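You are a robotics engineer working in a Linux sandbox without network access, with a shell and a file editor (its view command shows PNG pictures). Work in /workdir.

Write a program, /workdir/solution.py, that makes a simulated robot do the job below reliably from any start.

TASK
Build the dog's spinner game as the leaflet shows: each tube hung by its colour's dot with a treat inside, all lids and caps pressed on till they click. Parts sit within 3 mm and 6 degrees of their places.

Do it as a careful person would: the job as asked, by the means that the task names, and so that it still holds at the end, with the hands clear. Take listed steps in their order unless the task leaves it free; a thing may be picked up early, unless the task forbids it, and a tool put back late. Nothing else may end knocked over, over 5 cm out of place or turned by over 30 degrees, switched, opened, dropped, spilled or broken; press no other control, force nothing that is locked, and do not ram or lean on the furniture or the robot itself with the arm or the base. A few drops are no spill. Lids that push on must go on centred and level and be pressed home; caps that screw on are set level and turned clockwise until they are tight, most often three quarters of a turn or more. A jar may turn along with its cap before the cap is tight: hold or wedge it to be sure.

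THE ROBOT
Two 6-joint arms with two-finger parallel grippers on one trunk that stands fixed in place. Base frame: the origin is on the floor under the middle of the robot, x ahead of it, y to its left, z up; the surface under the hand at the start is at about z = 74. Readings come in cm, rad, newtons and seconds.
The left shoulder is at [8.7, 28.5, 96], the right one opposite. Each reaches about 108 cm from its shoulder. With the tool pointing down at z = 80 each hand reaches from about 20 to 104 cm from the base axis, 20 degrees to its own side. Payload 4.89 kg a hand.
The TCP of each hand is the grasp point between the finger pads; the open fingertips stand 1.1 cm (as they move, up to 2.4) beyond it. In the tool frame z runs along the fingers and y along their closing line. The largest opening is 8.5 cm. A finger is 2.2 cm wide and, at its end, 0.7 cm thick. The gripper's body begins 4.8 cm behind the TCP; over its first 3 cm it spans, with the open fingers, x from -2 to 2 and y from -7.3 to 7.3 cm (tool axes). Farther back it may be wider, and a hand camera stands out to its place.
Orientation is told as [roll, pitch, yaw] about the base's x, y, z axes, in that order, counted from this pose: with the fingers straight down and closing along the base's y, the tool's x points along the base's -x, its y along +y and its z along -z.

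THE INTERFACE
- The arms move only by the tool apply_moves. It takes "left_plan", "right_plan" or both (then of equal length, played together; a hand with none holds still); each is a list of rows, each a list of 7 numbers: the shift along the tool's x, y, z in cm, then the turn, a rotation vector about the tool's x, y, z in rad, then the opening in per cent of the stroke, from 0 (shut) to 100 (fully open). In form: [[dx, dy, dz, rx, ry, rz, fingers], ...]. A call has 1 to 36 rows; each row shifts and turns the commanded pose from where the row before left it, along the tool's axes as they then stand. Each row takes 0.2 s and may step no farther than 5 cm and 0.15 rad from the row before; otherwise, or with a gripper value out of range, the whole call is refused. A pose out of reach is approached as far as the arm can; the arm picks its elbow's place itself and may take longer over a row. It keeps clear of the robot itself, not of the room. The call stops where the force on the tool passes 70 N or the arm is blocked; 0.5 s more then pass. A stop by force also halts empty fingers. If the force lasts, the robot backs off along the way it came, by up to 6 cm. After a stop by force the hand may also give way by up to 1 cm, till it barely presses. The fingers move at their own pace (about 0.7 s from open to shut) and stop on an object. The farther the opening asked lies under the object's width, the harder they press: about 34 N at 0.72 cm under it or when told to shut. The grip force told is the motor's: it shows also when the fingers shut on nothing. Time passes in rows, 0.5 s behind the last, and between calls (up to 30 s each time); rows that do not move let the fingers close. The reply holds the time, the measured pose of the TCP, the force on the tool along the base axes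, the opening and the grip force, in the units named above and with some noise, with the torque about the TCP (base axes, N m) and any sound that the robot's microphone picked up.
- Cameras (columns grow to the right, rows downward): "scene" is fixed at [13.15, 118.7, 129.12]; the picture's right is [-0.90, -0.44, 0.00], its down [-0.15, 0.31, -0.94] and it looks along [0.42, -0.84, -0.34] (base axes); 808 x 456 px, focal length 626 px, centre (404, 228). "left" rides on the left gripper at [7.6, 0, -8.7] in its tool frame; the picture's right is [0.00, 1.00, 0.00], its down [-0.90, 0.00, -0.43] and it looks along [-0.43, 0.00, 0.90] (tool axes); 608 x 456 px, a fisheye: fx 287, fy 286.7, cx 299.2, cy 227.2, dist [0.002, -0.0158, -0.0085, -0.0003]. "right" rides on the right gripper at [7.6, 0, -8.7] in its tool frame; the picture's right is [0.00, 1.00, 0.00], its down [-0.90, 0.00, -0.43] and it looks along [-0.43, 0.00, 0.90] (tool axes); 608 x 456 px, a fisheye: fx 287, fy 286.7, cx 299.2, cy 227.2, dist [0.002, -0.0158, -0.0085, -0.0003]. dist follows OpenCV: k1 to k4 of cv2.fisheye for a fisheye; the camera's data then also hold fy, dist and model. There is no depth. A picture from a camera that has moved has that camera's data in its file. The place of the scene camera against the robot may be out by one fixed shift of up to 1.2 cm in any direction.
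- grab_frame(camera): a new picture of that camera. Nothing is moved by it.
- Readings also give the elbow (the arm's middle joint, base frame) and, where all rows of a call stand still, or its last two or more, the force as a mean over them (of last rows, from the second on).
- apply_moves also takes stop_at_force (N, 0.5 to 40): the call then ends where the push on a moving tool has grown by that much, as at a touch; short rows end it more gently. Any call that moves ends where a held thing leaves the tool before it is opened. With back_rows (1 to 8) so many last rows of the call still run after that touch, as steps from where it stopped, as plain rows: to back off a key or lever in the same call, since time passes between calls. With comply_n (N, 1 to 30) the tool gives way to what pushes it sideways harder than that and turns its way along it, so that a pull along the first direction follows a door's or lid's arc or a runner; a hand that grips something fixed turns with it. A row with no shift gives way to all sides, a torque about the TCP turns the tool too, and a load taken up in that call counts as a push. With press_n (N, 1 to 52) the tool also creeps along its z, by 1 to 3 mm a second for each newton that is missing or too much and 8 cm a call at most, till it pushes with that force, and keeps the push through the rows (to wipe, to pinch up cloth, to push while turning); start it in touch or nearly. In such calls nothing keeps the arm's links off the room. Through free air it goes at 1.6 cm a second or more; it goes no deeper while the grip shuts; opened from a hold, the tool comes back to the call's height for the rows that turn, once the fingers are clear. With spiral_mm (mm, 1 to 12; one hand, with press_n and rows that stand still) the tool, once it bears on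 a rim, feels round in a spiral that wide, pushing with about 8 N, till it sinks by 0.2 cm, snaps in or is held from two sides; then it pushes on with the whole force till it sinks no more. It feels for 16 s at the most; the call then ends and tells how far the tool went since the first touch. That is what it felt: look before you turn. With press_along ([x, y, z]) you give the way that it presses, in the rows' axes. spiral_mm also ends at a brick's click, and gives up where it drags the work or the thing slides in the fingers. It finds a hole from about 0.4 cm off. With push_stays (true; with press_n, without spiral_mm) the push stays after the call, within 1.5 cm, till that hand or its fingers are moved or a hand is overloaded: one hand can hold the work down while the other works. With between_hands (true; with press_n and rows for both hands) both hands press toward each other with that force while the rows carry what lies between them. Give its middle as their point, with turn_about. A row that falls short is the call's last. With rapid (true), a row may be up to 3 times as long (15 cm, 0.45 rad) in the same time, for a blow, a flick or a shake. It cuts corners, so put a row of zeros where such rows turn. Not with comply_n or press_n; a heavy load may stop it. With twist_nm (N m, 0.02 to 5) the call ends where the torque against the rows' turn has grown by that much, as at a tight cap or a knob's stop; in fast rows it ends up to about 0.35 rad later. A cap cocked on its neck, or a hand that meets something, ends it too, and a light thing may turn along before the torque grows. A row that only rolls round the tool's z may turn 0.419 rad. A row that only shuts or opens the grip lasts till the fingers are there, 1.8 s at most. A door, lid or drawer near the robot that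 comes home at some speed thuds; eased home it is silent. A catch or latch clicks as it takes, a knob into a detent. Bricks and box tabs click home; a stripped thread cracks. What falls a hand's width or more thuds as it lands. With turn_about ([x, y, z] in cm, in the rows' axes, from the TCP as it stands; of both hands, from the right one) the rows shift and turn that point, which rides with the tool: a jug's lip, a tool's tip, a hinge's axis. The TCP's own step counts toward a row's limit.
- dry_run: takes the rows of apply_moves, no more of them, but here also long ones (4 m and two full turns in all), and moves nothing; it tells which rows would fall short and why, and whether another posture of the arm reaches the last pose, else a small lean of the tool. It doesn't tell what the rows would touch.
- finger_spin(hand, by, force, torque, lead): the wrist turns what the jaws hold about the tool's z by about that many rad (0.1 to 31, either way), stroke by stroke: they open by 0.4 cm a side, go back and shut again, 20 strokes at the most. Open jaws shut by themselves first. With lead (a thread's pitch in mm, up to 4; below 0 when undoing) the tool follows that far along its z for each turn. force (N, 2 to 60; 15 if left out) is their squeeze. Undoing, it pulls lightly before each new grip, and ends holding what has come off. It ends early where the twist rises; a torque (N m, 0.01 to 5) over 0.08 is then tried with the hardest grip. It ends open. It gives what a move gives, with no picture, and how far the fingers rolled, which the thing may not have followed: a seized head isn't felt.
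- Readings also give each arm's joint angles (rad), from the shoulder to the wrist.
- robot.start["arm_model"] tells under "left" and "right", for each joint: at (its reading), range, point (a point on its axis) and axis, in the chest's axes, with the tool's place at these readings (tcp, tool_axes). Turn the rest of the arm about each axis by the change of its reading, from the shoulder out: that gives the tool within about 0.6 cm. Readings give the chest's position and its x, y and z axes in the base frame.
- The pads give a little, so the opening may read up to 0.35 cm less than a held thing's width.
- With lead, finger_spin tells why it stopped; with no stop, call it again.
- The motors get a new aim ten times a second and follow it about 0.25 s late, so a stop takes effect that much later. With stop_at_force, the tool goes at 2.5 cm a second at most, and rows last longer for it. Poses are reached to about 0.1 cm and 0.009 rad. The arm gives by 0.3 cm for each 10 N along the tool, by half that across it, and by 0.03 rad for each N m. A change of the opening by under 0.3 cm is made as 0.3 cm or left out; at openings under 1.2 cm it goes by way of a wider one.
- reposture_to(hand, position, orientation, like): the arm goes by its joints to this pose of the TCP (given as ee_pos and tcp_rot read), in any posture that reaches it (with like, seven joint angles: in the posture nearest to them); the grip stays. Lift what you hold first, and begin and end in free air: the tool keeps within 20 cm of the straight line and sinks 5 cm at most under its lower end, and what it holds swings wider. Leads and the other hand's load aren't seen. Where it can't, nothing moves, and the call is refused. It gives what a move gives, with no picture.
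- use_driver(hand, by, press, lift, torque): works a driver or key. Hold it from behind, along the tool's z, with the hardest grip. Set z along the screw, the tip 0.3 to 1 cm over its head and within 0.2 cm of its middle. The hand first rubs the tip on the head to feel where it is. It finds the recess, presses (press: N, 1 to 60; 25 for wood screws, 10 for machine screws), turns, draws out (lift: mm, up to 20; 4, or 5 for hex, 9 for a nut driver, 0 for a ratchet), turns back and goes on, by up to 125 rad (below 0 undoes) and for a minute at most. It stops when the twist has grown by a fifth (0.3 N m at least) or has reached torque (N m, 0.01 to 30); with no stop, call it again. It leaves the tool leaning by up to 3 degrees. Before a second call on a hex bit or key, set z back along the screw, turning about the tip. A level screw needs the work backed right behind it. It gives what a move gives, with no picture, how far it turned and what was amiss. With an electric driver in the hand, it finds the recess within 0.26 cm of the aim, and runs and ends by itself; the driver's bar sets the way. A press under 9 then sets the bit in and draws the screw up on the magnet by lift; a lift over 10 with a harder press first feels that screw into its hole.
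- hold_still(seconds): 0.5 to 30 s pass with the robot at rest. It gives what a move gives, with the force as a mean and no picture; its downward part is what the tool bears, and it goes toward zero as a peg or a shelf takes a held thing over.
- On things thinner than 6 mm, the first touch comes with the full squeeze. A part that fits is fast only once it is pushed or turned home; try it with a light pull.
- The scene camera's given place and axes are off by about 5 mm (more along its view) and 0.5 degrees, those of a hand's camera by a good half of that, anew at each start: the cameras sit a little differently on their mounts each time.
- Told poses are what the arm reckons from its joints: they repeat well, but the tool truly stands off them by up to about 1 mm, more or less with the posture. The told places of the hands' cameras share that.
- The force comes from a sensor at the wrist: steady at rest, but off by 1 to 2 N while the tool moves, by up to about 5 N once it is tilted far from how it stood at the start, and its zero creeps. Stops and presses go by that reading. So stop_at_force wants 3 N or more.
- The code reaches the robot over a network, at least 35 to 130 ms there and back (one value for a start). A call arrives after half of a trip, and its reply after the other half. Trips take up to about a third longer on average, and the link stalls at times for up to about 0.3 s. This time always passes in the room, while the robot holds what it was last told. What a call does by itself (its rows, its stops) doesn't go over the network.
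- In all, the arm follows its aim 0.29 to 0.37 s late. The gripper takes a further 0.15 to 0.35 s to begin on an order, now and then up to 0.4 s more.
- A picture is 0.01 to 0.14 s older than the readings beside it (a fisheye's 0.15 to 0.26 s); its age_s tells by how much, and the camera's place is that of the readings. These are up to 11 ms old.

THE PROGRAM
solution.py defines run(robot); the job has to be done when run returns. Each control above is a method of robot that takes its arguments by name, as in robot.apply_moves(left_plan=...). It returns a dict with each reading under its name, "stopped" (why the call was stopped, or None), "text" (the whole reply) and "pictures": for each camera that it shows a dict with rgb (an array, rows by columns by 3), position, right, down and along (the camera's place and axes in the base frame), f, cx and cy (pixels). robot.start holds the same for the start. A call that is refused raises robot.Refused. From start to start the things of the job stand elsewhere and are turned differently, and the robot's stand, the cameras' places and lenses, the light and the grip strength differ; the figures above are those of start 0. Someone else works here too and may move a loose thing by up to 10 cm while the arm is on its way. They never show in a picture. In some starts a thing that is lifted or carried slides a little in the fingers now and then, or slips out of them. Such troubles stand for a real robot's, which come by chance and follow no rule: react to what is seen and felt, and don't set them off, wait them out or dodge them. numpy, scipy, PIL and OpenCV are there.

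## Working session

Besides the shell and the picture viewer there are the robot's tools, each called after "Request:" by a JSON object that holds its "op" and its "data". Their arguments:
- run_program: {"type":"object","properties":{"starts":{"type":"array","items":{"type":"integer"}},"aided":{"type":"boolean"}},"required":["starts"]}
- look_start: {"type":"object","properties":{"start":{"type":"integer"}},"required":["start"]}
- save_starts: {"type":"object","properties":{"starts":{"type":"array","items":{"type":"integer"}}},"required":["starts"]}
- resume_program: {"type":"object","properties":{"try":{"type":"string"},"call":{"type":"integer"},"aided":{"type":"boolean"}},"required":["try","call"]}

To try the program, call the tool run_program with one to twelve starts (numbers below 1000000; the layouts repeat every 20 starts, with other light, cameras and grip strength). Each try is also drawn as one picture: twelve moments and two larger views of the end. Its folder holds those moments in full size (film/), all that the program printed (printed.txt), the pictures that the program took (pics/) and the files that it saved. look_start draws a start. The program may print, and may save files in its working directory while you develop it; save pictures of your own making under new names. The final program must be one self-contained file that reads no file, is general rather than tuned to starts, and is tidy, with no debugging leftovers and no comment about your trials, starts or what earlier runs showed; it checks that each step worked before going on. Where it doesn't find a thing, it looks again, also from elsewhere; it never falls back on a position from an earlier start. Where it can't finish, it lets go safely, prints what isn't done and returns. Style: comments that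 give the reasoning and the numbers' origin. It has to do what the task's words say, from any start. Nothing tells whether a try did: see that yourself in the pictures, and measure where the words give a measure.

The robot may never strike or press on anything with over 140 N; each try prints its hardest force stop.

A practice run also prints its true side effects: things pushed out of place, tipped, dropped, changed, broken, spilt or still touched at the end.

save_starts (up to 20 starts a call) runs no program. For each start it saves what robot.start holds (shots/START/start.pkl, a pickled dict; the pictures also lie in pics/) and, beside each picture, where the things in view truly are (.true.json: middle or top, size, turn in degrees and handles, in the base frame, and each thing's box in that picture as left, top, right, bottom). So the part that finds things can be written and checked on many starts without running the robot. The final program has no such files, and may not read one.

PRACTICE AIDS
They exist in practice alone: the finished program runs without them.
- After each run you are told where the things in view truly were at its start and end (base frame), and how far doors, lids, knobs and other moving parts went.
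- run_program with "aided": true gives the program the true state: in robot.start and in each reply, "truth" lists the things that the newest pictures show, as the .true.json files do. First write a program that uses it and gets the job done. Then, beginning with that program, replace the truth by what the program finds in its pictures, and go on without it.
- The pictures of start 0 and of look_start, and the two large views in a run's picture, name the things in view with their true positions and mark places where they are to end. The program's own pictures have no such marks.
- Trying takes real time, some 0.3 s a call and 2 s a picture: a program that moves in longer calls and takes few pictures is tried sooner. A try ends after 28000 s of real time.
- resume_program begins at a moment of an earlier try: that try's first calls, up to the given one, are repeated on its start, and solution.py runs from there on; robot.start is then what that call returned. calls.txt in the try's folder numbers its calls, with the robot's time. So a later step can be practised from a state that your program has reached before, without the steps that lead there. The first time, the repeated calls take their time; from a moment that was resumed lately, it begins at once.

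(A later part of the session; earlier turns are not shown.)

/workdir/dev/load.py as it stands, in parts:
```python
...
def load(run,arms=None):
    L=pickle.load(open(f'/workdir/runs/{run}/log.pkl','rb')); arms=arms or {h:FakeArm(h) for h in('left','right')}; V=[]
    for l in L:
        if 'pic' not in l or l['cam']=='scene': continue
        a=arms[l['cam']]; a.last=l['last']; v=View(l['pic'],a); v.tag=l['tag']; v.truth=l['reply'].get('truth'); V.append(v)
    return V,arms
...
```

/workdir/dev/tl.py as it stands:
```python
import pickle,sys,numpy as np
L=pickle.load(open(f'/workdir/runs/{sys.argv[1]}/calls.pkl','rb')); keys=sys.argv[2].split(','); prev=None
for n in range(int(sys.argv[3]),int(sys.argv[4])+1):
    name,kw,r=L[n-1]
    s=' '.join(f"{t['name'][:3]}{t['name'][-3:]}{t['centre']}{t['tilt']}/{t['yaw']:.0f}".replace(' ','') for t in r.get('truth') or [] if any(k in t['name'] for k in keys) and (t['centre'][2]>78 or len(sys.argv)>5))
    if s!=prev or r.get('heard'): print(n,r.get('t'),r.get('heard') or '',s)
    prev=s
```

```bash
cd /workdir; sed -n 185,262p runs/023_start22/trace.txt | cut -c1-200; python3 dev/tl.py 023_start22 tube,lid,treat 195 245 | cut -c1-420
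```

```text
[186]    measure treat 0.94 at [62.89 -2.34 89.5 ] tilt 0.1 | err [ 0.09 -0.14  0.  ] tt 1
[186]    load [-0.2  -0.17  1.74] [ 0.   -0.11]
[186]    board 0.96 at [63.26  5.45 75.4 ] tilt 0.3 | err [ 0.06 -0.15  0.1 ] tt 0 yaw 0.3
[187]    move l z 90.28 miss [ 0.05 -0.03  0.  ] F [0.69 0.68 0.04] op 2.12 3.5  
[188]    move l z 90.29 miss [ 0.05 -0.03 -0.01] F [0.68 0.65 0.03] op 3.16 0.1  
[188] PICK lid left [54.14 39.09 74.04] yaw/lean [-0.  0.] w 4.9 6.9 cost 0.0
[191]    measure lid 0.68 at [54.14 39.08 74.74] tilt 0.0
[192]    move l z 76.5 miss [ 0.06  0.03 -0.03] F [0.44 1.05 0.88] op 6.96 0.1  
[193]    measure lid 0.83 at [54.15 39.15 74.81] tilt 0.0 | err [ 0.05 -0.15  0.11] tt 0
[194]    move l z 76.41 miss [0.06 0.01 0.06] F [0.1  2.16 0.93] op 4.87 38.7  
[195]    measure lid 0.9 at [54.13 38.95 74.84] tilt 0.1 | err [ 0.03 -0.15  0.14] tt 0
[195]    load [-0.05 -0.14  1.57] [-0.09  0.1 ]
[195] INSTALL lid 0
[198]    measure lid 0.72 at [63.46 15.11 92.72] tilt 0.5
[198]    load [ 0.14 -0.02  1.57] [-0.4  0.1]
[198]    board 0.99 at [63.23  5.49 75.39] tilt 0.3 | err [ 0.03 -0.11  0.09] tt 0 yaw 0.3
[198]    measure tube 0.86 at [63.62 13.33 83.08] tilt 1.0 | err [ 0.02 -0.17  0.08] tt 1 yaw -0.6
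[199]    move l z 90.93 miss [0.07 0.04 0.01] F [-0.81  0.93  0.02] op 4.87 38.7  
[200]    measure lid 0.74 at [63.5  13.25 89.39] tilt 0.2
[200]    load [ 0.17 -0.03  1.54] [-0.51  0.1 ]
[200]    board 1.0 at [63.24  5.46 75.41] tilt 0.3 | err [ 0.04 -0.14  0.11] tt 0 yaw 0.3
[201]    move l z 89.14 miss [ 0.04 -0.03 -0.71] F [0.3 1.  2.6] op 4.87 38.6  TOUCH
[202]    move l z 89.11 miss [ 0.02 -0.04 -0.37] F [-0.56  1.07  9.21] op 4.87 38.6  
[203]    move l z 89.08 miss [-0.01 -0.03 -0.74] F [-0.15  0.34 17.81] op 4.87 38.6  
[204]    move l z 88.95 miss [-0.01 -0.03 -1.01] F [-1.37  0.58 21.88] op 4.87 38.5 snap 
[206]    move l z 89.03 miss [-0.07  0.04  0.04] F [ 0.02  0.64 -0.23] op 5.92 0.0  
[206] PICK lid left [64.63 39.78 74.04] yaw/lean [-0.  0.] w 4.9 6.9 cost 0.0
[209]    measure lid 0.81 at [64.67 39.76 74.74] tilt 0.0
[210]    move l z 76.5 miss [ 0.05  0.05 -0.03] F [0.16 0.73 1.  ] op 6.87 0.0  
[211]    measure lid 0.85 at [64.63 39.85 74.82] tilt 0.0
[212]    move l z 76.51 miss [ 0.05  0.05 -0.04] F [0.14 0.51 0.94] op 4.84 38.7  
[213]    measure lid 0.89 at [64.57 39.68 74.89] tilt 0.1
[213]    load [ 0.05 -0.13  1.62] [-0.05  0.07]
[213] INSTALL lid 1
[216]    measure lid 0.65 at [63.21  7.32 93.21] tilt 0.4
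[216]    load [ 0.22 -0.02  1.64] [-0.48  0.06]
[216]    board 1.0 at [63.27  5.49 75.41] tilt 0.3 | err [ 0.07 -0.11  0.11] tt 0 yaw 0.3
[216]    measure tube 0.86 at [63.28  5.48 83.16] tilt 0.5 | err [-0.02 -0.12  0.16] tt 0 yaw 0.5
[217]    move l z 91.09 miss [-0.03  0.    0.02] F [0.49 1.16 0.3 ] op 4.84 38.6  
[218]    measure lid 0.71 at [63.23  5.51 89.44] tilt 0.6
[218]    load [ 0.22 -0.02  1.65] [-0.7   0.01]
[218]    board 1.0 at [63.26  5.47 75.39] tilt 0.3 | err [ 0.06 -0.13  0.09] tt 0 yaw 0.3
[219]    move l z 89.24 miss [-0.05 -0.06 -0.63] F [0.4 0.4 1.9] op 4.84 38.6  TOUCH
[220]    move l z 89.21 miss [ 0.01 -0.04 -0.37] F [-0.27  0.93  8.64] op 4.84 38.4  
[221]    move l z 89.18 miss [ 0.04 -0.03 -0.74] F [ 0.33  1.2  16.14] op 4.84 38.9  
[222]    move l z 89.01 miss [ 0.03 -0.04 -0.97] F [-0.86  0.86 20.28] op 4.84 38.5 snap 
[224]    move l z 89.08 miss [-0.07  0.    0.04] F [ 0.88  0.16 -0.04] op 5.97 0.0  
[224] PICK lid left [44.67 38.13 74.04] yaw/lean [-15.   0.] w 4.9 6.9 cost 0.0
[227]    measure lid 0.75 at [44.68 38.09 74.74] tilt 0.0 | err [ 0.08 -0.21  0.04] tt 0
[228]    move l z 76.49 miss [ 0.04  0.01 -0.02] F [0.32 1.17 0.07] op 6.96 0.0  
[229]    measure lid 0.83 at [44.66 38.16 74.81] tilt 0.0 | err [ 0.06 -0.14  0.11] tt 0
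[230]    move l z 76.51 miss [ 0.04  0.01 -0.04] F [0.25 0.99 0.34] op 4.87 38.1  
[231]    measure lid 0.87 at [44.59 37.98 74.86] tilt 0.1 | err [-0.01 -0.12  0.16] tt 0
[231]    load [ 0.01 -0.14  1.65] [0.09 0.01]
[231] INSTALL lid 2
[234]    measure lid 0.69 at [62.86 -0.39 93.23] tilt 0.6 | err [-0.04 -0.09  0.23] tt 0
[234]    load [ 0.14 -0.03  1.61] [-0.32 -0.  ]
[234]    board 1.0 at [63.28  5.47 75.42] tilt 0.3 | err [ 0.08 -0.13  0.12] tt 0 yaw 0.3
[234]    measure tube 0.91 at [62.87 -2.3  83.02] tilt 0.4 | err [-0.03 -0.1   0.02] tt 0 yaw 0.1
[235]    move l z 90.97 miss [-0.01  0.03 -0.04] F [0.61 1.5  0.19] op 4.87 37.9  
[236]    measure lid 0.71 at [62.84 -2.34 89.35] tilt 0.2 | err [ 0.04 -0.14  0.15] tt 0
[236]    load [ 0.22 -0.03  1.62] [-0.57 -0.03]
[236]    board 1.0 at [63.29  5.46 75.4 ] tilt 0.3 | err [ 0.09 -0.14  0.1 ] tt 0 yaw 0.3
[237]    move l z 89.22 miss [-0.02  0.03 -0.79] F [0.3 1.  2.3] op 4.87 38.3  TOUCH
[238]    move l z 89.2 miss [ 0.03 -0.02 -0.38] F [0.22 1.55 8.42] op 4.87 38.7  
[239]    move l z 89.18 miss [ 0.   -0.04 -0.76] F [ 0.4   1.13 15.94] op 4.87 38.6  
[240]    move l z 88.81 miss [-0.02 -0.08 -0.79] F [-0.75  0.49 15.65] op 4.76 38.6 thud, thud, thud, thud 
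[241]    move l z 88.78 miss [ 0.02 -0.11 -1.16] F [-1.71  0.89 23.12] op 4.76 39.1  
[242]    move l z 88.68 miss [ 0.07 -0.08 -1.46] F [-3.09  1.27 26.81] op 4.76 38.9 snap 
[244]    move l z 88.63 miss [-0.04 -0.03  0.03] F [0.66 0.39 0.41] op 5.89 0.0  
[244] PICK cap left [72.69 30.6  74.04] yaw/lean [-24.   0.] w 4.9 6.9 cost 0.0
[247]    measure cap 0.85 at [72.69 30.62 74.89] tilt 0.0 | err [-0.01 -0.18  0.09] tt 0 yaw -0.4
[248]    move l z 76.47 miss [-0.    0.04  0.  ] F [0.26 1.24 0.51] op 6.87 0.1  
[249]    measure cap 0.81 at [72.78 30.64 74.89] tilt 0.0 | err [ 0.08 -0.16  0.09] tt 0 yaw -0.7
[250]    move l z 76.48 miss [-0.    0.04 -0.01] F [0.24 1.31 0.65] op 4.87 38.4  
[251]    measure cap 0.84 at [72.72 30.54 74.91] tilt 0.0 | err [ 0.12 -0.16  0.01] tt 0 yaw -0.7
[251]    load [-0.06 -0.09  1.57] [ 0.32 -0.1 ]
[251] INSTALL cap 0
195 None  redube[63.6,13.5,83.0]1/-92 treall[63.2,5.6,79.9]7/-128 yelube[63.3,5.6,83.0]1/-93 treall[62.9,-2.2,79.9]2/133 bluube[62.9,-2.2,83.0]0/-93 treall[63.4,13.5,79.9]5/135
196 378.0  redube[63.6,13.5,83.0]1/-92 treall[63.2,5.6,79.9]7/-128 yelube[63.3,5.6,83.0]1/-93 treall[62.9,-2.2,79.9]2/133 bluube[62.9,-2.2,83.0]0/-93 treall[63.4,13.5,79.9]5/135 tublid[54.1,39.1,89.6]0/5
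197 381.7  redube[63.6,13.5,83.0]1/-92 treall[63.2,5.6,79.9]7/-128 yelube[63.3,5.6,83.0]1/-93 treall[62.9,-2.2,79.9]2/133 bluube[62.9,-2.2,83.0]0/-93 treall[63.4,13.5,79.9]5/135 tublid[63.5,15.3,92.6]0/92
198 None  redube[63.6,13.5,83.0]1/-92 treall[63.2,5.6,79.9]7/-128 yelube[63.3,5.6,83.0]1/-93 treall[62.9,-2.2,79.9]2/133 bluube[62.9,-2.2,83.0]0/-93 treall[63.4,13.5,79.9]5/135
201 386.7  redube[63.6,13.5,83.0]0/-92 treall[63.2,5.6,79.9]7/-128 yelube[63.2,5.6,83.0]0/-93 treall[62.9,-2.2,79.9]2/133 bluube[62.9,-2.2,83.0]0/-93 treall[63.4,13.4,79.9]8/135
202 388.5  redube[63.6,13.5,83.0]0/-92 treall[63.2,5.6,79.9]7/-128 yelube[63.3,5.6,83.0]0/-93 treall[62.9,-2.2,79.9]2/133 bluube[62.9,-2.2,83.0]0/-93 treall[63.4,13.4,79.9]8/135
204 391.8 snap redube[63.6,13.4,83.0]0/-92 treall[63.2,5.6,79.9]7/-128 yelube[63.3,5.6,83.0]0/-93 treall[62.9,-2.2,79.9]2/133 bluube[62.9,-2.2,83.0]0/-93 treall[63.4,13.4,79.9]8/135
205 393.1  redube[63.5,13.5,83.1]0/-92 treall[63.2,5.6,79.9]7/-128 yelube[63.2,5.6,83.0]0/-93 treall[62.9,-2.2,79.9]2/133 bluube[62.9,-2.2,83.0]0/-93 treall[63.3,13.5,80.0]8/135
206 394.6  redube[63.5,13.5,83.0]0/-92 treall[63.2,5.6,79.9]7/-128 yelube[63.3,5.6,83.0]0/-93 treall[62.9,-2.2,79.9]2/133 bluube[62.9,-2.2,83.0]0/-93 treall[63.3,13.4,79.9]8/135
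211 None  redube[63.5,13.5,83.0]0/-92 treall[63.2,5.6,79.9]7/-128 yelube[63.3,5.6,83.0]0/-93 treall[62.9,-2.2,79.9]2/133 bluube[62.9,-2.2,83.0]0/-93 treall[63.3,13.4,79.9]8/135 tublid[63.5,13.5,87.3]0/92
216 None  redube[63.5,13.5,83.0]0/-92 treall[63.2,5.6,79.9]7/-128 yelube[63.3,5.6,83.0]0/-93 treall[62.9,-2.2,79.9]2/133 bluube[62.9,-2.2,83.0]0/-93 treall[63.3,13.4,79.9]8/135
219 421.2  redube[63.5,13.5,83.0]1/-92 treall[63.1,5.6,79.9]8/-128 yelube[63.2,5.7,83.0]0/-93 treall[62.9,-2.2,79.9]2/133 bluube[62.9,-2.2,83.0]0/-93 treall[63.4,13.4,79.9]8/135
220 423.2  redube[63.6,13.5,83.0]1/-92 treall[63.1,5.6,79.9]8/-128 yelube[63.3,5.7,83.0]0/-93 treall[62.9,-2.2,79.9]2/133 bluube[62.9,-2.2,83.0]0/-93 treall[63.4,13.4,79.9]8/135
221 424.7  redube[63.6,13.5,83.0]1/-92 treall[63.1,5.6,79.9]8/-128 yelube[63.3,5.6,83.0]1/-93 treall[62.9,-2.2,79.9]2/133 bluube[62.9,-2.2,83.0]0/-93 treall[63.4,13.4,79.9]9/135
222 426.4 snap redube[63.6,13.5,83.0]1/-92 treall[63.1,5.6,79.9]8/-128 yelube[63.3,5.7,83.0]1/-93 treall[62.9,-2.2,79.9]2/133 bluube[62.9,-2.1,83.0]0/-93 treall[63.4,13.4,79.9]9/136
223 427.8  redube[63.6,13.5,83.0]1/-92 treall[63.0,5.7,79.9]8/-129 yelube[63.2,5.8,83.0]1/-94 treall[62.9,-2.2,79.9]2/133 bluube[62.9,-2.1,83.0]0/-93 treall[63.4,13.4,79.9]9/135
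224 429.4  redube[63.6,13.5,83.0]1/-92 treall[63.1,5.7,79.9]8/-129 yelube[63.2,5.7,83.0]0/-94 treall[62.9,-2.2,79.9]2/133 bluube[62.9,-2.2,83.0]0/-93 treall[63.4,13.4,79.9]9/135
227 None  redube[63.6,13.5,83.0]1/-92 treall[63.1,5.7,79.9]8/-129 yelube[63.2,5.7,83.0]0/-94 treall[62.9,-2.2,79.9]2/133 bluube[62.9,-2.2,83.0]0/-93 treall[63.4,13.4,79.9]9/135 tublid[63.5,13.5,87.3]1/92
231 None  redube[63.6,13.5,83.0]1/-92 treall[63.1,5.7,79.9]8/-129 yelube[63.2,5.7,83.0]0/-94 treall[62.9,-2.2,79.9]2/133 bluube[62.9,-2.2,83.0]0/-93 treall[63.4,13.4,79.9]9/135
232 446.8  redube[63.6,13.5,83.0]1/-92 treall[63.1,5.7,79.9]8/-129 yelube[63.2,5.7,83.0]0/-94 treall[62.9,-2.2,79.9]2/133 bluube[62.9,-2.2,83.0]0/-93 treall[63.4,13.4,79.9]9/135 tublid[44.7,38.1,90.0]0/-97
233 450.9  redube[63.6,13.5,83.0]1/-92 treall[63.1,5.7,79.9]8/-129 yelube[63.2,5.7,83.0]0/-94 treall[62.9,-2.2,79.9]2/133 bluube[62.9,-2.2,83.0]0/-93 treall[63.4,13.4,79.9]9/135 tublid[62.9,-0.3,93.0]0/5
235 454.1  redube[63.6,13.5,83.0]1/-92 treall[63.1,5.7,79.9]8/-129 yelube[63.2,5.7,83.0]0/-94 treall[62.9,-2.2,79.9]2/133 bluube[62.9,-2.2,83.0]0/-93 treall[63.4,13.4,79.9]9/135 tublid[62.8,-2.2,89.2]0/5
237 456.1  redube[63.6,13.5,83.0]1/-92 treall[63.2,5.7,79.9]9/-127 yelube[63.3,5.7,83.0]0/-93 treall[63.5,-2.0,79.9]5/133 bluube[62.9,-2.1,83.0]0/-93 treall[63.4,13.4,79.9]9/135 tublid[62.8,-2.1,87.4]0/5
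238 457.9  redube[63.6,13.5,83.0]1/-92 treall[63.2,5.7,79.9]9/-127 yelube[63.3,5.7,83.0]1/-93 treall[63.5,-2.1,79.9]3/133 bluube[62.9,-2.1,83.0]0/-93 treall[63.4,13.4,79.9]9/135 tublid[62.9,-2.1,87.4]0/5
239 459.5  redube[63.6,13.5,83.0]1/-92 treall[63.2,5.7,79.9]9/-127 yelube[63.3,5.7,83.0]1/-93 treall[63.5,-2.2,79.9]4/133 bluube[62.9,-2.1,83.0]0/-93 treall[63.4,13.4,79.9]9/135 tublid[62.9,-2.1,87.4]0/5
240 461.9 thud, thud, thud, thud redube[64.0,13.3,83.1]3/-85 treall[63.4,-2.6,79.9]81/130 bluube[62.9,-2.2,83.0]0/-94 treall[63.7,13.2,80.0]29/148 tublid[62.9,-2.2,87.4]0/12
241 463.5  redube[63.7,13.4,83.0]6/-92 treall[63.4,-2.7,79.9]80/152 bluube[62.9,-2.2,83.0]0/-93 treall[63.3,13.5,79.8]45/132 tublid[62.9,-2.2,87.4]1/12
242 465.2 snap redube[63.7,13.4,83.0]4/-92 treall[63.5,-2.8,79.9]79/153 bluube[63.0,-2.3,83.0]1/-93 treall[63.1,13.5,79.9]43/133 tublid[62.9,-2.3,87.3]1/12
243 466.6  redube[63.7,13.4,83.0]5/-92 treall[63.3,-2.6,79.9]79/154 bluube[62.9,-2.1,83.0]0/-93 treall[63.3,13.5,79.8]45/132 tublid[62.9,-2.1,87.3]0/12
244 468.1  redube[63.7,13.4,83.0]5/-92 treall[63.0,-2.7,79.9]87/108 bluube[62.8,-2.2,83.0]6/-93 treall[63.3,13.5,79.8]45/132 tublid[63.2,-2.2,87.3]6/12
245 469.8  redube[63.7,13.4,83.0]5/-92 treall[63.2,-2.7,79.9]84/126 bluube[62.8,-2.2,83.0]4/-93 treall[63.3,13.5,79.8]45/132 tublid[63.1,-2.2,87.3]4/12
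```

View /workdir/runs/023_start24/film.png

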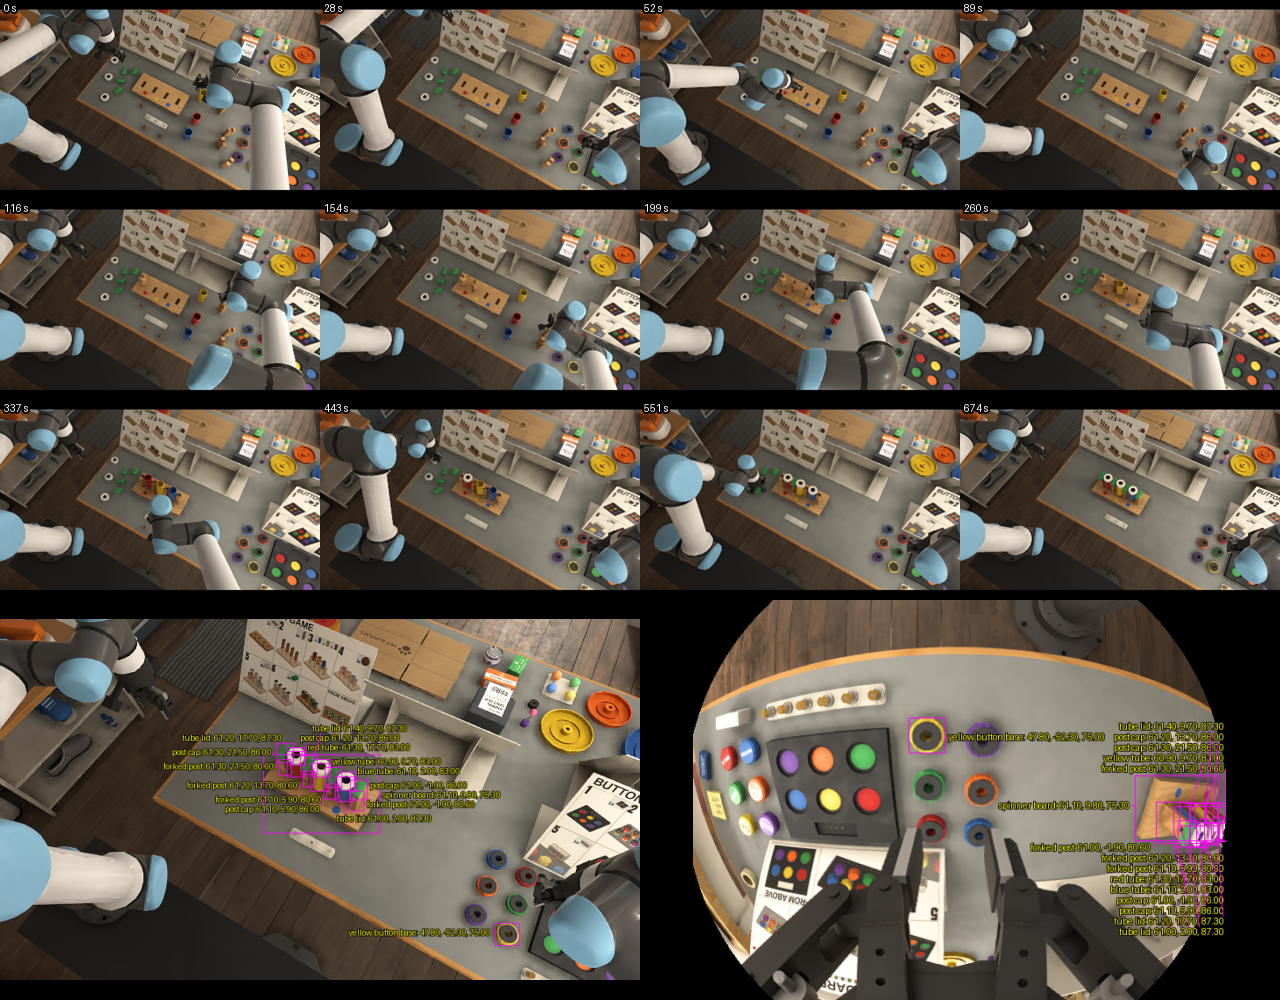

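```bash
cd /workdir; cat > /tmp/j.py <<'E'
import pickle,glob,numpy as np,re,os
for d in sorted(glob.glob('runs/0[012]*_start*')):
    if not os.path.exists(d+'/calls.pkl'): continue
    L=pickle.load(open(d+'/calls.pkl','rb'))
    for n,(name,kw,r) in enumerate(L,1):
        if 'snap' in (r.get('heard') or '') :
            h='left' if 'left_plan' in kw else 'right'
            p=np.array(r[h+'_ee_pos'])
            tr=r.get('truth') or []
            tubes=[t for t in tr if t['name'].endswith(' tube') and np.linalg.norm(np.array(t['centre'])[:2]-p[:2])<2]
            if not tubes: continue
            t=tubes[0]; lid=None
            for m in list(range(n,min(n+15,len(L)+1)))+list(range(n,n-8,-1)):
                ls=[x for x in L[m-1][2].get('truth') or [] if x['name']=='tube lid' and np.linalg.norm(np.array(x['centre'])[:2]-p[:2])<2]
                if ls: lid=ls[0];break
            print(d[5:],n,t['name'],t['centre'],t['yaw'],t['tilt'],lid and (lid['centre'],lid['yaw'],lid['tilt'],round((lid['yaw']-t['yaw'])%360,1)),r[h+'_ft_force'],r[h+'_moment'])
E
python3 /tmp/j.py; python3 - <<'E'
import pickle
L=pickle.load(open('/workdir/runs/023_start22/calls.pkl','rb'))
print([t for t in L[230][2]['truth'] if t['name'] in('tube lid','red tube')])
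E
grep -n "thud\|pop" runs/023_start31/trace.txt runs/023_start24/trace.txt runs/023_start30/trace.txt| cut -c1-160
```

```text
010_start20 239 red tube [73.5, 13.1, 83.0] 86.0 0 ([73.5, 13.1, 87.3], 79.0, 0, 353.0) [0.0, 0.3, 19.8] [0.04, 0.2, 0.03]
010_start20 258 yellow tube [72.9, 5.4, 83.0] -95.0 0 None [-1.0, 0.0, 19.0] [0.04, 0.04, 0.02]
010_start20 277 blue tube [72.4, -2.5, 83.0] -94.0 0 None [-1.7, 1.0, 25.6] [-0.02, 0.15, 0.01]
023_start22 204 red tube [63.6, 13.4, 83.0] -92.0 0 ([63.5, 13.5, 87.3], 92.0, 0, 184.0) [-1.5, 0.1, 22.0] [0.06, -0.05, -0.05]
023_start22 222 yellow tube [63.3, 5.7, 83.0] -93.0 1 None [-0.8, 0.6, 19.8] [-0.09, 0.11, 0.06]
023_start22 242 blue tube [63.0, -2.3, 83.0] -93.0 1 ([62.9, -2.3, 87.3], 12.0, 1, 105.0) [-2.6, 1.2, 26.7] [-0.1, 0.16, -0.01]
023_start24 213 red tube [61.3, 17.7, 83.0] 90.0 0 ([61.3, 17.7, 87.3], -87.0, 0, 183.0) [-0.7, 0.1, 21.3] [-0.05, 0.06, -0.03]
023_start24 234 yellow tube [61.2, 9.9, 83.0] -90.0 0 None [-3.1, 0.7, 26.0] [-0.08, 0.12, -0.01]
023_start24 252 blue tube [61.1, 2.0, 83.0] 89.0 0 None [-2.1, 0.5, 21.3] [-0.02, 0.07, 0.0]
023_start30 223 red tube [73.9, 8.1, 83.0] 93.0 0 None [-2.4, 0.7, 19.3] [-0.06, 0.17, 0.01]
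023_start30 241 yellow tube [74.2, 0.3, 83.0] 92.0 0 ([74.2, 0.3, 87.3], 53.0, 0, 321.0) [-0.8, 1.2, 18.1] [-0.09, 0.08, 0.08]
023_start30 258 blue tube [74.5, -7.5, 83.0] -88.0 0 None [-0.2, 0.5, 12.4] [-0.11, 0.11, 0.01]
023_start31 230 red tube [62.9, 7.9, 83.0] -85.0 1 ([62.9, 7.9, 87.3], -80.0, 1, 5.0) [-2.6, 0.8, 21.0] [-0.03, 0.01, -0.05]
023_start31 262 yellow tube [63.5, 0.1, 83.0] 94.0 1 None [-1.7, 0.8, 29.0] [0.11, 0.0, -0.01]
023_start31 299 blue tube [64.1, -7.8, 83.0] -85.0 0 None [-1.5, 1.0, 14.6] [0.1, 0.07, 0.0]
[{'name': 'red tube', 'centre': [63.6, 13.5, 83.0], 'size': [7.6, 4.2, 9.2], 'yaw': -92.0, 'tilt': 1, 'foot_top_z': [78.4, 87.6]}, {'name': 'tube lid', 'centre': [44.6, 38.1, 74.7], 'size': [4.9, 4.9, 1.4], 'yaw': -97.0, 'tilt': 0, 'foot_top_z': [74.0, 75.4]}]
runs/023_start31/trace.txt:186:[185]    move r z 90.35 miss [0.07 0.06 0.  ] F [0.19 0.   0.92] op 3.26 0.1 thud 
runs/023_start31/trace.txt:204:[200]    move l z 90.41 miss [ 0.02 -0.03 -0.05] F [-0.37 -0.53  0.82] op 3.26 0.1 thud 
runs/023_start31/trace.txt:222:[214]    move l z 90.55 miss [ 0.   -0.04 -0.11] F [ 0.04 -0.34  0.98] op 3.15 0.0 thud 
runs/023_start31/trace.txt:294:[277]    move l z 91.05 miss [-0.03 -0.09 -0.2 ] F [-0.09 -0.34 -0.23] op 4.77 29.8 thud, thud 
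runs/023_start31/trace.txt:295:[278]    move l z 91.79 miss [-0.05 -0.11 -0.06] F [-0.51 -0.03 -0.01] op 4.77 29.6 pop, thud, thud, thud 
runs/023_start31/trace.txt:344:[316]    move l z 87.77 miss [-0.05 -0.04 -0.79] F [-3.36  0.54 15.49] op 4.88 29.8 pop, thud, thud, thud, thud 
runs/023_start31/trace.txt:345:[317]    move l z 87.75 miss [-0.03 -0.05 -1.17] F [-4.39  0.16 21.51] op 4.88 29.6 thud, thud, thud, thud 
runs/023_start24/trace.txt:172:[176]    move r z 90.45 miss [ 0.06 -0.03  0.02] F [ 0.56  0.29 -0.38] op 3.25 0.0 thud 
runs/023_start24/trace.txt:190:[191]    move l z 90.66 miss [ 0.06  0.06 -0.04] F [0.16 0.56 0.69] op 3.15 0.1 thud 
```

```bash
cd /workdir; cat > /tmp/j.py <<'E'
import pickle,glob,numpy as np,re,os
for d in sorted(glob.glob('runs/0[012]*_start*')):
    if not os.path.exists(d+'/calls.pkl'): continue
    L=pickle.load(open(d+'/calls.pkl','rb'))
    for n,(name,kw,r) in enumerate(L,1):
        if 'snap' in (r.get('heard') or '') :
            h='left' if 'left_plan' in kw else 'right'
            p=np.array(r[h+'_ee_pos'])
            tr=r.get('truth') or []
            tubes=[t for t in tr if t['name'].endswith(' tube') and np.linalg.norm(np.array(t['centre'])[:2]-p[:2])<2]
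            if not tubes: continue
            t=tubes[0]; ys=[]
            for m in range(n-30,min(n+40,len(L)+1)):
                q=L[m-1][2]
                for x in q.get('truth') or []:
                    if x['name']!='tube lid': continue
                    if m>=n and np.linalg.norm(np.array(x['centre'])-[p[0],p[1],87.3])<1: ys.append(('a',round((x['yaw']-t['yaw'])%360)))
                    elif m<n and h+'_ee_pos' in q and q[h+'_grip_force']>20 and np.linalg.norm(np.array(x['centre'])-q[h+'_ee_pos'])<2.5:
                        ys.append(('b',round((x['yaw']-np.degrees(q[h+'_tcp_rot'][2]-r[h+'_tcp_rot'][2])-t['yaw'])%360)))
            print(d[5:],n,t['name'],sorted(set(ys)),np.degrees(r[h+'_tcp_rot']).round(1))
E
python3 /tmp/j.py; sed -n 225,350p runs/023_start31/trace.txt | grep -v "load\|board" | cut -c1-150
```

```text
010_start20 239 red tube [('a', 353), ('b', 353), ('b', 354)] [-0.5  0.1 85.7]
010_start20 258 yellow tube [('b', 174), ('b', 175)] [-0.6  0.2 86.1]
010_start20 277 blue tube [] [ 0.   0.9 85.7]
023_start22 204 red tube [('a', 184), ('b', 184)] [-0.5 -0.5 87. ]
023_start22 222 yellow tube [('b', 185), ('b', 186)] [ 0.  -0.5 87.5]
023_start22 242 blue tube [('a', 105), ('b', 98), ('b', 105)] [-0.4  0.  87.3]
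023_start24 213 red tube [('a', 183), ('b', 183)] [-0.4  0.  89.3]
023_start24 234 yellow tube [('b', 3)] [-0.3  0.2 89.3]
023_start24 252 blue tube [] [-0.5 -0.2 89.1]
023_start30 223 red tube [] [  0.2  -0.2 -87.4]
023_start30 241 yellow tube [('a', 320), ('a', 321), ('b', 321)] [  0.4   0.  -87.8]
023_start30 258 blue tube [('b', 140), ('b', 141)] [  0.2  -0.4 -87.7]
023_start31 230 red tube [('a', 5), ('a', 6), ('b', 4), ('b', 5)] [  0.1  -0.6 -85.4]
023_start31 262 yellow tube [] [  0.4  -0.1 -85.6]
023_start31 299 blue tube [] [ -0.1  -0.3 -85.4]
[218]    move l z 76.42 miss [ 0.02 -0.07  0.03] F [-0.1  -0.42  0.73] op 6.85 0.0  
[219]    measure lid 0.88 at [45.31 28.36 74.78] tilt 0.0 | err [-0.09 -0.04  0.08] tt 0
[220]    move l z 76.43 miss [ 0.02 -0.08  0.02] F [-0.13 -0.41  0.84] op 4.88 30.1  
[221]    measure lid 0.94 at [45.29 28.2  74.81] tilt 0.1 | err [-0.11  0.    0.11] tt 0
[221] INSTALL lid 0
[224]    measure lid 0.87 at [62.86  6.01 92.68] tilt 0.4 | err [-0.04  0.01  0.18] tt 1
[224]    measure tube 0.77 at [62.75  8.02 82.93] tilt 0.5 | err [-0.15 -0.08 -0.07] tt 0 yaw -0.6
[225]    move l z 90.87 miss [ 0.03  0.03 -0.02] F [-0.56 -0.52  0.49] op 4.88 29.8  
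[226]    measure lid 0.88 at [62.83  8.07 89.26] tilt 0.4 | err [-0.07 -0.03  0.16] tt 1
[227]    move l z 89.17 miss [-0.01 -0.02 -0.84] F [-0.1 -0.7  2.4] op 4.88 29.7  TOUCH
[228]    move l z 89.14 miss [-0.03  0.02 -0.37] F [-1.07 -0.35  9.34] op 4.88 29.3  
[229]    move l z 89.12 miss [-0.1   0.06 -0.75] F [-2.14 -0.02 15.44] op 4.88 30.0  
[230]    move l z 88.88 miss [-0.1   0.1  -0.91] F [-2.44  0.64 20.57] op 4.88 30.0 snap 
[232]    move l z 89.07 miss [-0.02 -0.01 -0.03] F [-0.39 -0.48 -0.25] op 5.92 0.1  
[232] PICK lid left [76.28 34.83 74.02] yaw/lean [-0.  0.] w 4.9 6.9 cost 0.0
[235]    measure lid 0.62 at [76.27 34.8  74.72] tilt 0.0
[236]    move l z 76.47 miss [-0.01 -0.06 -0.02] F [-0.4  -0.22  0.43] op 6.92 0.1  
[237]    measure lid 0.86 at [76.25 34.89 74.78] tilt 0.0
[238]    move l z 76.57 miss [-0.02 -0.03 -0.06] F [-0.68 -0.28  0.13] op 6.92 0.0  
[239]    move l z 76.58 miss [-0.02 -0.03 -0.07] F [-0.71 -0.31  0.18] op 4.92 29.1  
[240]    measure lid 0.89 at [76.23 34.82 74.81] tilt 0.1
[240] INSTALL lid 1
[243]    measure lid 0.89 at [63.55 -1.82 93.08] tilt 0.4
[243]    measure tube 0.77 at [63.36  0.26 82.95] tilt 0.6 | err [-0.04 -0.04 -0.05] tt 0 yaw -0.6
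[244]    move l z 91.01 miss [0.   0.01 0.02] F [-0.39 -0.32 -0.29] op 4.92 29.8  
[245]    measure lid 0.87 at [63.32  0.2  89.24] tilt 0.4
[246]    move l z 89.31 miss [-0.    0.02 -0.79] F [ 0.3 -0.3  1.7] op 4.92 29.9  TOUCH
[247]    move l z 89.29 miss [-0.03  0.04 -0.38] F [-0.48  0.1   8.59] op 4.92 29.6  
[248]    move l z 89.25 miss [-0.07  0.06 -0.74] F [-1.22  0.68 16.23] op 4.92 29.0  
[249]    move l z 89.21 miss [-0.09  0.11 -1.1 ] F [-0.72  0.76 21.64] op 4.92 30.0  
[250]    move l z 88.77 miss [-0.1   0.12 -1.06] F [-0.92  0.41 21.52] op 4.92 29.2  
[251]    move l z 88.32 miss [-0.12  0.16 -1.01] F [-0.67  0.45 20.94] op 4.88 29.4  
[252]    move l z 87.91 miss [-0.12  0.1  -1.  ] F [-0.55  0.21 21.11] op 4.88 28.6  
[254]    move l z 88.02 miss [-0.01 -0.04  0.03] F [-0.78 -0.56 -0.42] op 5.88 0.0  
[254] PRESS HOME
[258]    move l z 90.46 miss [-0.03  0.04 -1.71] F [ 0.  -0.4  2.6] op 2.81 0.5  TOUCH
[259]    move l z 90.44 miss [-0.01 -0.02 -0.38] F [-0.46 -0.53  9.36] op 2.81 0.1  
[260]    move l z 90.41 miss [-0.04 -0.02 -0.75] F [-0.22 -0.23 16.8 ] op 2.81 1.2  
[261]    move l z 90.39 miss [-0.04  0.   -1.13] F [-0.71  0.16 22.99] op 2.89 2.2  
[262]    move l z 90.3 miss [-0.04  0.04 -1.44] F [-1.26  0.34 28.22] op 2.77 3.7 snap 
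[263]    move l z 90.38 miss [ 0.04 -0.01 -0.01] F [ 0.66 -0.73  3.33] op 2.59 0.9  stopped in row 3 (left hand): the held thing left the tool; the co
[263] PICK lid left [67.95 28.19 74.02] yaw/lean [-30.   0.] w 4.9 6.9 cost 0.1
[266]    measure lid 0.71 at [67.99 28.13 74.72] tilt 0.0
[267]    move l z 76.41 miss [-0.01 -0.05  0.04] F [ 0.   -0.64  0.46] op 6.92 0.0  
[268]    measure lid 0.87 at [67.96 28.21 74.77] tilt 0.0
[269]    move l z 76.42 miss [-0.01 -0.05  0.03] F [-0.27 -0.44  0.54] op 4.77 29.9  
[270]    measure lid 0.94 at [67.88 28.07 74.8 ] tilt 0.1
[270] INSTALL lid 2
[273]    measure lid 0.83 at [64.01 -9.62 93.12] tilt 0.0
[273]    measure tube 0.81 at [64.02 -7.5  82.95] tilt 2.6 | err [-0.08 -0.1  -0.05] tt 3 yaw -0.7
[274]    move l z 90.84 miss [-0.01 -0.04  0.01] F [-0.23 -0.51  0.36] op 4.77 29.5  
[275]    measure lid 0.9 at [63.81 -7.55 89.24] tilt 0.1
[276]    move l z 89.75 miss [-0.    0.09 -1.4 ] F [ 1.  -0.5 -0.5] op 4.77 29.8  TOUCH
[277]    move l z 91.05 miss [-0.03 -0.09 -0.2 ] F [-0.09 -0.34 -0.23] op 4.77 29.8 thud, thud 
[278]    move l z 91.79 miss [-0.05 -0.11 -0.06] F [-0.51 -0.03 -0.01] op 4.77 29.6 pop, thud, thud, thud 
[280]    measure lid 0.78 at [63.83 -9.55 93.17] tilt 0.0
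[280]    measure tube 0.24 at [64.11 -7.52 82.97] tilt 0.8 | err [-0.39 -0.02 -0.23] tt 4 yaw 8.3
[281]    move l z 90.94 miss [-0.   -0.08 -0.06] F [-0.15 -0.31  0.38] op 4.77 29.4  
[282]    measure lid 0.91 at [63.76 -7.51 89.33] tilt 0.1
[283]    move l z 89.84 miss [-0.    0.01 -1.48] F [ 0.  -0.3  1.4] op 4.77 29.3  TOUCH
[287]    measure lid 0.81 at [63.86 -9.57 93.11] tilt 0.1
[287]    measure tube 0.72 at [63.85 -7.59 82.95] tilt 3.5 | err [-0.05 -0.09 -0.05] tt 4 yaw 0.3
[288]    move l z 90.89 miss [-0.01 -0.12 -0.03] F [-0.76  0.01  0.31] op 4.77 29.6  
[289]    measure lid 0.88 at [63.99 -7.62 89.27] tilt 0.2
[290]    move l z 89.54 miss [ 0.   -0.03 -1.17] F [ 0.4 -0.4  1.4] op 4.77 28.7  TOUCH
[294]    measure lid 0.83 at [64.2  -9.66 93.19] tilt 0.6
[294]    measure tube 0.75 at [63.96 -7.68 82.96] tilt 1.2 | err [ 0.06 -0.08 -0.04] tt 10 yaw 0.3
[295]    move l z 90.79 miss [-0.04 -0.1   0.03] F [-0.35 -0.4   0.35] op 4.77 29.6  
[296]    measure lid 0.89 at [63.94 -7.7  89.21] tilt 0.3
[297]    move l z 89.13 miss [-0.04 -0.05 -0.82] F [-0.8  0.1  2.2] op 4.77 29.6  TOUCH
[298]    move l z 89.1 miss [-0.01  0.03 -0.37] F [-1.42  0.45  8.23] op 4.77 29.3  
[299]    move l z 89.01 miss [-0.03  0.04 -0.68] F [-1.61  1.1  14.6 ] op 4.77 30.0 snap 
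[301]    move l z 89.04 miss [ 0.02 -0.01  0.02] F [ 0.57 -0.81  1.37] op 5.88 0.1  
[301] PICK cap left [54.66 26.65 74.02] yaw/lean [-39.   0.] w 4.9 6.9 cost 0.1
[304]    measure cap 0.82 at [54.69 26.67 74.87] tilt 0.0 | err [-0.11 -0.03  0.07] tt 0 yaw -0.4
[305]    move l z 76.51 miss [-0.02  0.01 -0.06] F [-0.22 -0.73  0.49] op 6.88 0.0  
[306]    measure cap 0.71 at [54.76 26.63 74.87] tilt 0.0 | err [-0.04 -0.07  0.07] tt 0 yaw 0.3
[307]    move l z 76.51 miss [-0.02 -0.   -0.06] F [-0.45 -0.29  0.55] op 4.88 29.6  
[308]    measure cap 0.87 at [54.71 26.59 74.83] tilt 0.1 | err [ 0.01 -0.11 -0.07] tt 0 yaw -0.2
[308] INSTALL cap 2
[311]    measure cap 0.93 at [63.84 -3.66 93.35] tilt 0.3 | err [-0.06 -0.16 -0.05] tt 0 yaw 0.3
[311]    measure post 0.57 at [63.85 -3.66 80.51] tilt 2.0 | err [ 0.05  0.04 -0.09] tt 0 yaw 0.3
[312]    move l z 89.66 miss [-0.04 -0.03 -0.03] F [-0.05 -0.18  0.6 ] op 4.88 29.8  
[313]    measure cap 0.72 at [63.63 -3.78 87.92] tilt 0.4 | err [-0.07 -0.08 -0.08] tt 0 yaw -0.3
[314]    move l z 87.78 miss [-0.08 -0.02 -0.56] F [0.1 0.  1.8] op 4.88 30.0  TOUCH
[315]    move l z 87.77 miss [-0.03  0.03 -0.39] F [-0.73  0.36  8.54] op 4.88 30.0  
[316]    move l z 87.77 miss [-0.05 -0.04 -0.79] F [-3.36  0.54 15.49] op 4.88 29.8 pop, thud, thud, thud, thud 
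[317]    move l z 87.75 miss [-0.03 -0.05 -1.17] F [-4.39  0.16 21.51] op 4.88 29.6 thud, thud, thud, thud 
[318]    move l z 87.65 miss [-0.05 -0.04 -1.47] F [-6.83  1.07 27.92] op 4.88 29.3 snap 
[320]    move l z 87.78 miss [ 0.03  0.04 -0.06] F [-0.41 -0.3   0.  ] op 5.96 0.1  
[320] PICK cap left [71.28 20.52 74.02] yaw/lean [83.  0.] w 4.9 6.9 cost 0.1
[323]    measure cap 0.9 at [71.3  20.5  74.87] tilt 0.0
[324]    move l z 76.51 miss [ 0.03 -0.01 -0.06] F [-0.57 -0.29  0.28] op 6.96 0.0  
```

```bash
cd /workdir; tail -32 runs/025_start20/solution.py | cut -c1-260; cat runs/025_start20/printed.txt | cut -c1-260 | tail -30; python3 dev/tl.py 023_start31 tube,lid 272 279 | cut -c1-420
```

```text
        if verbose: print(s.last['text'])
        return s.last
    def snap(s,c,tag=''):
        r=s.r.grab_frame(camera=c)
        d={k:v for k,v in r.items() if k!='pictures'}
        s.log.append(dict(tag=tag,cam=c,pic=dict(r['pictures'][c]),reply=d,last={k:v for k,v in s.last.items() if k!='pictures'}))
        return r
    def save(s): pickle.dump(s.log,open('log.pkl','wb'))
C={230: ('apply_moves', {'left_plan': [[-0.006512, 0.033273, 0.391449, 2e-06, 0.001078, -0.000309, 0.0], [-0.011595, -0.0, 2.099968, -0.0, -0.0, -0.0, 0.0], [-0.0, -0.0, 0.0, -0.0, -0.0, -0.0, 0.0], [-0.0, -0.0, 0.0, -0.0, -0.0, -0.0, 0.0]], 'stop_at_force': 4
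def red(r):
    return ' '.join(f"{t['name'][:3]}{t['name'][-3:]}{t['centre']}{t['tilt']}/{t['yaw']:.0f}".replace(' ','') for t in r.get('truth') or [] if t['name'] in('red tube','tube lid','treat ball') and t['centre'][2]>75 and t['centre'][1]>9)
def rep(x,*ns):
    for n in ns:
        r=getattr(x.r,C[n][0])(**C[n][1])
        if 'left_ee_pos' in r: x.last=r; print(n,r['left_ee_pos'][2],r['left_ft_force'][2],r.get('heard') or '',red(r))
def poke(x,wait):
    x.grip['left']=69
    p,_=x.pose('left'); x.go('left',[p[0],p[1],95],tail=2); print(red(x.r.grab_frame(camera='left')))
    x.go('left',[72.0,-6.3,95],g=20,tail=2); x.r.grab_frame(camera='left')
    if wait: x.last=x.r.hold_still(seconds=wait)
    r=x.go('left',[72.0,-6.3,87],stop_at_force=4,tail=3); x.go('left',[72,-6.3,97]); x.go('left',[73,8,97],g=100,tail=3); print('POKED',r.get('heard'),red(x.r.grab_frame(camera='left')))
    return r.get('heard')
def run(robot):
    x=X(robot); rep(x,240); x.grip['left']=0
    def st(tag):
        r=robot.grab_frame(camera='left'); print(tag,' '.join(f"{t['name'][:3]}{t['name'][-3:]}{t['centre']}{t['tilt']}/{t['yaw']:.0f}".replace(' ','') for t in r['truth'] if t['name'] in('red tube','tube lid')))
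    p,R=x.pose('left')
    x.go('left',p+[0,0,5],R,step=2); x.go('left',[61,16,94],R,step=2); x.go('left',[61,16,84.8],R,tail=2,step=2); st('held')
    x.go('left',g=75,tail=2); st('released'); x.last=robot.hold_still(seconds=2); st('later')
    x.go('left',g=0,tail=2); x.go('left',dp=[0,0,0.4],tail=2); x.go('left',g=75,tail=2); st('dropped')
    x.go('left',dp=[0.9,0,0],tail=2,step=0.2); st('nudged')
    x.go('left',dp=[-0.4,0,0],tail=2,step=0.2);x.go('left',g=0,tail=2); x.go('left',dp=[0,0,0.6],tail=2); x.go('left',g=75,tail=2); st('dropped')
240 89.07 0.4  redube[73.4,13.2,83.0]0/86 tublid[73.4,13.2,87.3]0/79
444.5 [73.45 13.27 94.12] F [0.9, -0.7, -1.9] op 4.87 34.5 
446.6 [61.   16.   94.03] F [0.6, -0.9, -0.7] op 4.87 34.6 
448.8 [61.05 15.98 84.77] F [0.8, 0.1, -0.3] op 4.87 35.0 
held redube[61.0,15.9,78.7]0/86 tublid[61.0,15.9,83.0]0/79 tublid[70.3,44.7,74.7]0/61 tublid[84.9,39.3,74.7]0/15
450.6 [61.04 15.98 84.76] F [0.6, -0.1, 0.6] op 6.4 0.1 
released redube[61.0,15.9,78.6]0/85 tublid[61.0,15.9,82.9]0/79 tublid[70.3,44.7,74.7]0/61 tublid[84.9,39.3,74.7]0/15
later redube[61.0,15.9,78.6]0/85 tublid[61.0,15.9,82.9]0/79 tublid[70.3,44.7,74.7]0/61 tublid[84.9,39.3,74.7]0/15
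455.9 [61.05 15.98 84.77] F [0.6, -0.2, 0.5] op 4.87 34.9 
457.2 [61.02 15.99 85.14] F [0.0, 0.2, -0.8] op 4.87 34.7 
459.1 [61.03 15.99 85.14] F [0.2, 0.3, 0.1] op 6.4 0.1 
dropped redube[61.0,15.9,78.6]0/84 tublid[61.0,15.9,82.9]0/78 tublid[70.3,44.7,74.7]0/61 tublid[84.9,39.3,74.7]0/15
461.3 [61.95 15.9  85.15] F [0.4, -0.9, 0.2] op 6.4 0.0 ['heard: pop, thud, thud, thud']
nudged redube[57.5,-260.3,150.8]134/-148 tublid[17.5,-52.8,69.6]164/-72 tublid[70.3,44.7,74.7]0/61 tublid[84.9,39.3,74.7]0/15
462.9 [61.57 16.01 85.13] F [0.3, -0.3, 0.2] op 6.4 0.0 ['heard: thud, thud, thud, thud']
465.4 [61.57 16.   85.13] F [0.6, 0.1, 0.9] op 0.0 24.8 
466.7 [61.57 16.   85.75] F [0.8, -0.3, -0.5] op 0.0 25.1 
468.6 [61.57 16.   85.74] F [0.7, -0.2, -0.5] op 6.45 0.0 
dropped redube[143.0,-282.2,2.1]90/5 tublid[-18.6,-97.8,2.5]105/-132 tublid[70.3,44.7,74.7]0/61
272 570.0  redube[62.9,8.0,83.0]2/-85 yelube[63.4,0.2,83.0]1/94 bluube[64.1,-7.4,83.0]3/-85 tublid[62.7,8.0,87.3]2/-79
276 574.8  redube[62.9,8.0,83.0]2/-85 yelube[63.1,0.2,83.1]1/89 bluube[63.1,-7.6,83.4]12/-86 tublid[62.7,8.0,87.3]2/-79
277 576.1 thud, thud redube[63.2,8.0,83.1]2/-79 yelube[54.2,-1.6,83.9]95/133 bluube[64.3,-7.5,83.3]11/-95 tublid[63.1,8.1,87.4]2/-74
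278 577.5 pop, thud, thud, thud redube[63.0,8.1,83.0]7/-85 bluube[64.5,-7.5,83.2]4/-94 tublid[62.5,8.0,87.3]7/-80
```

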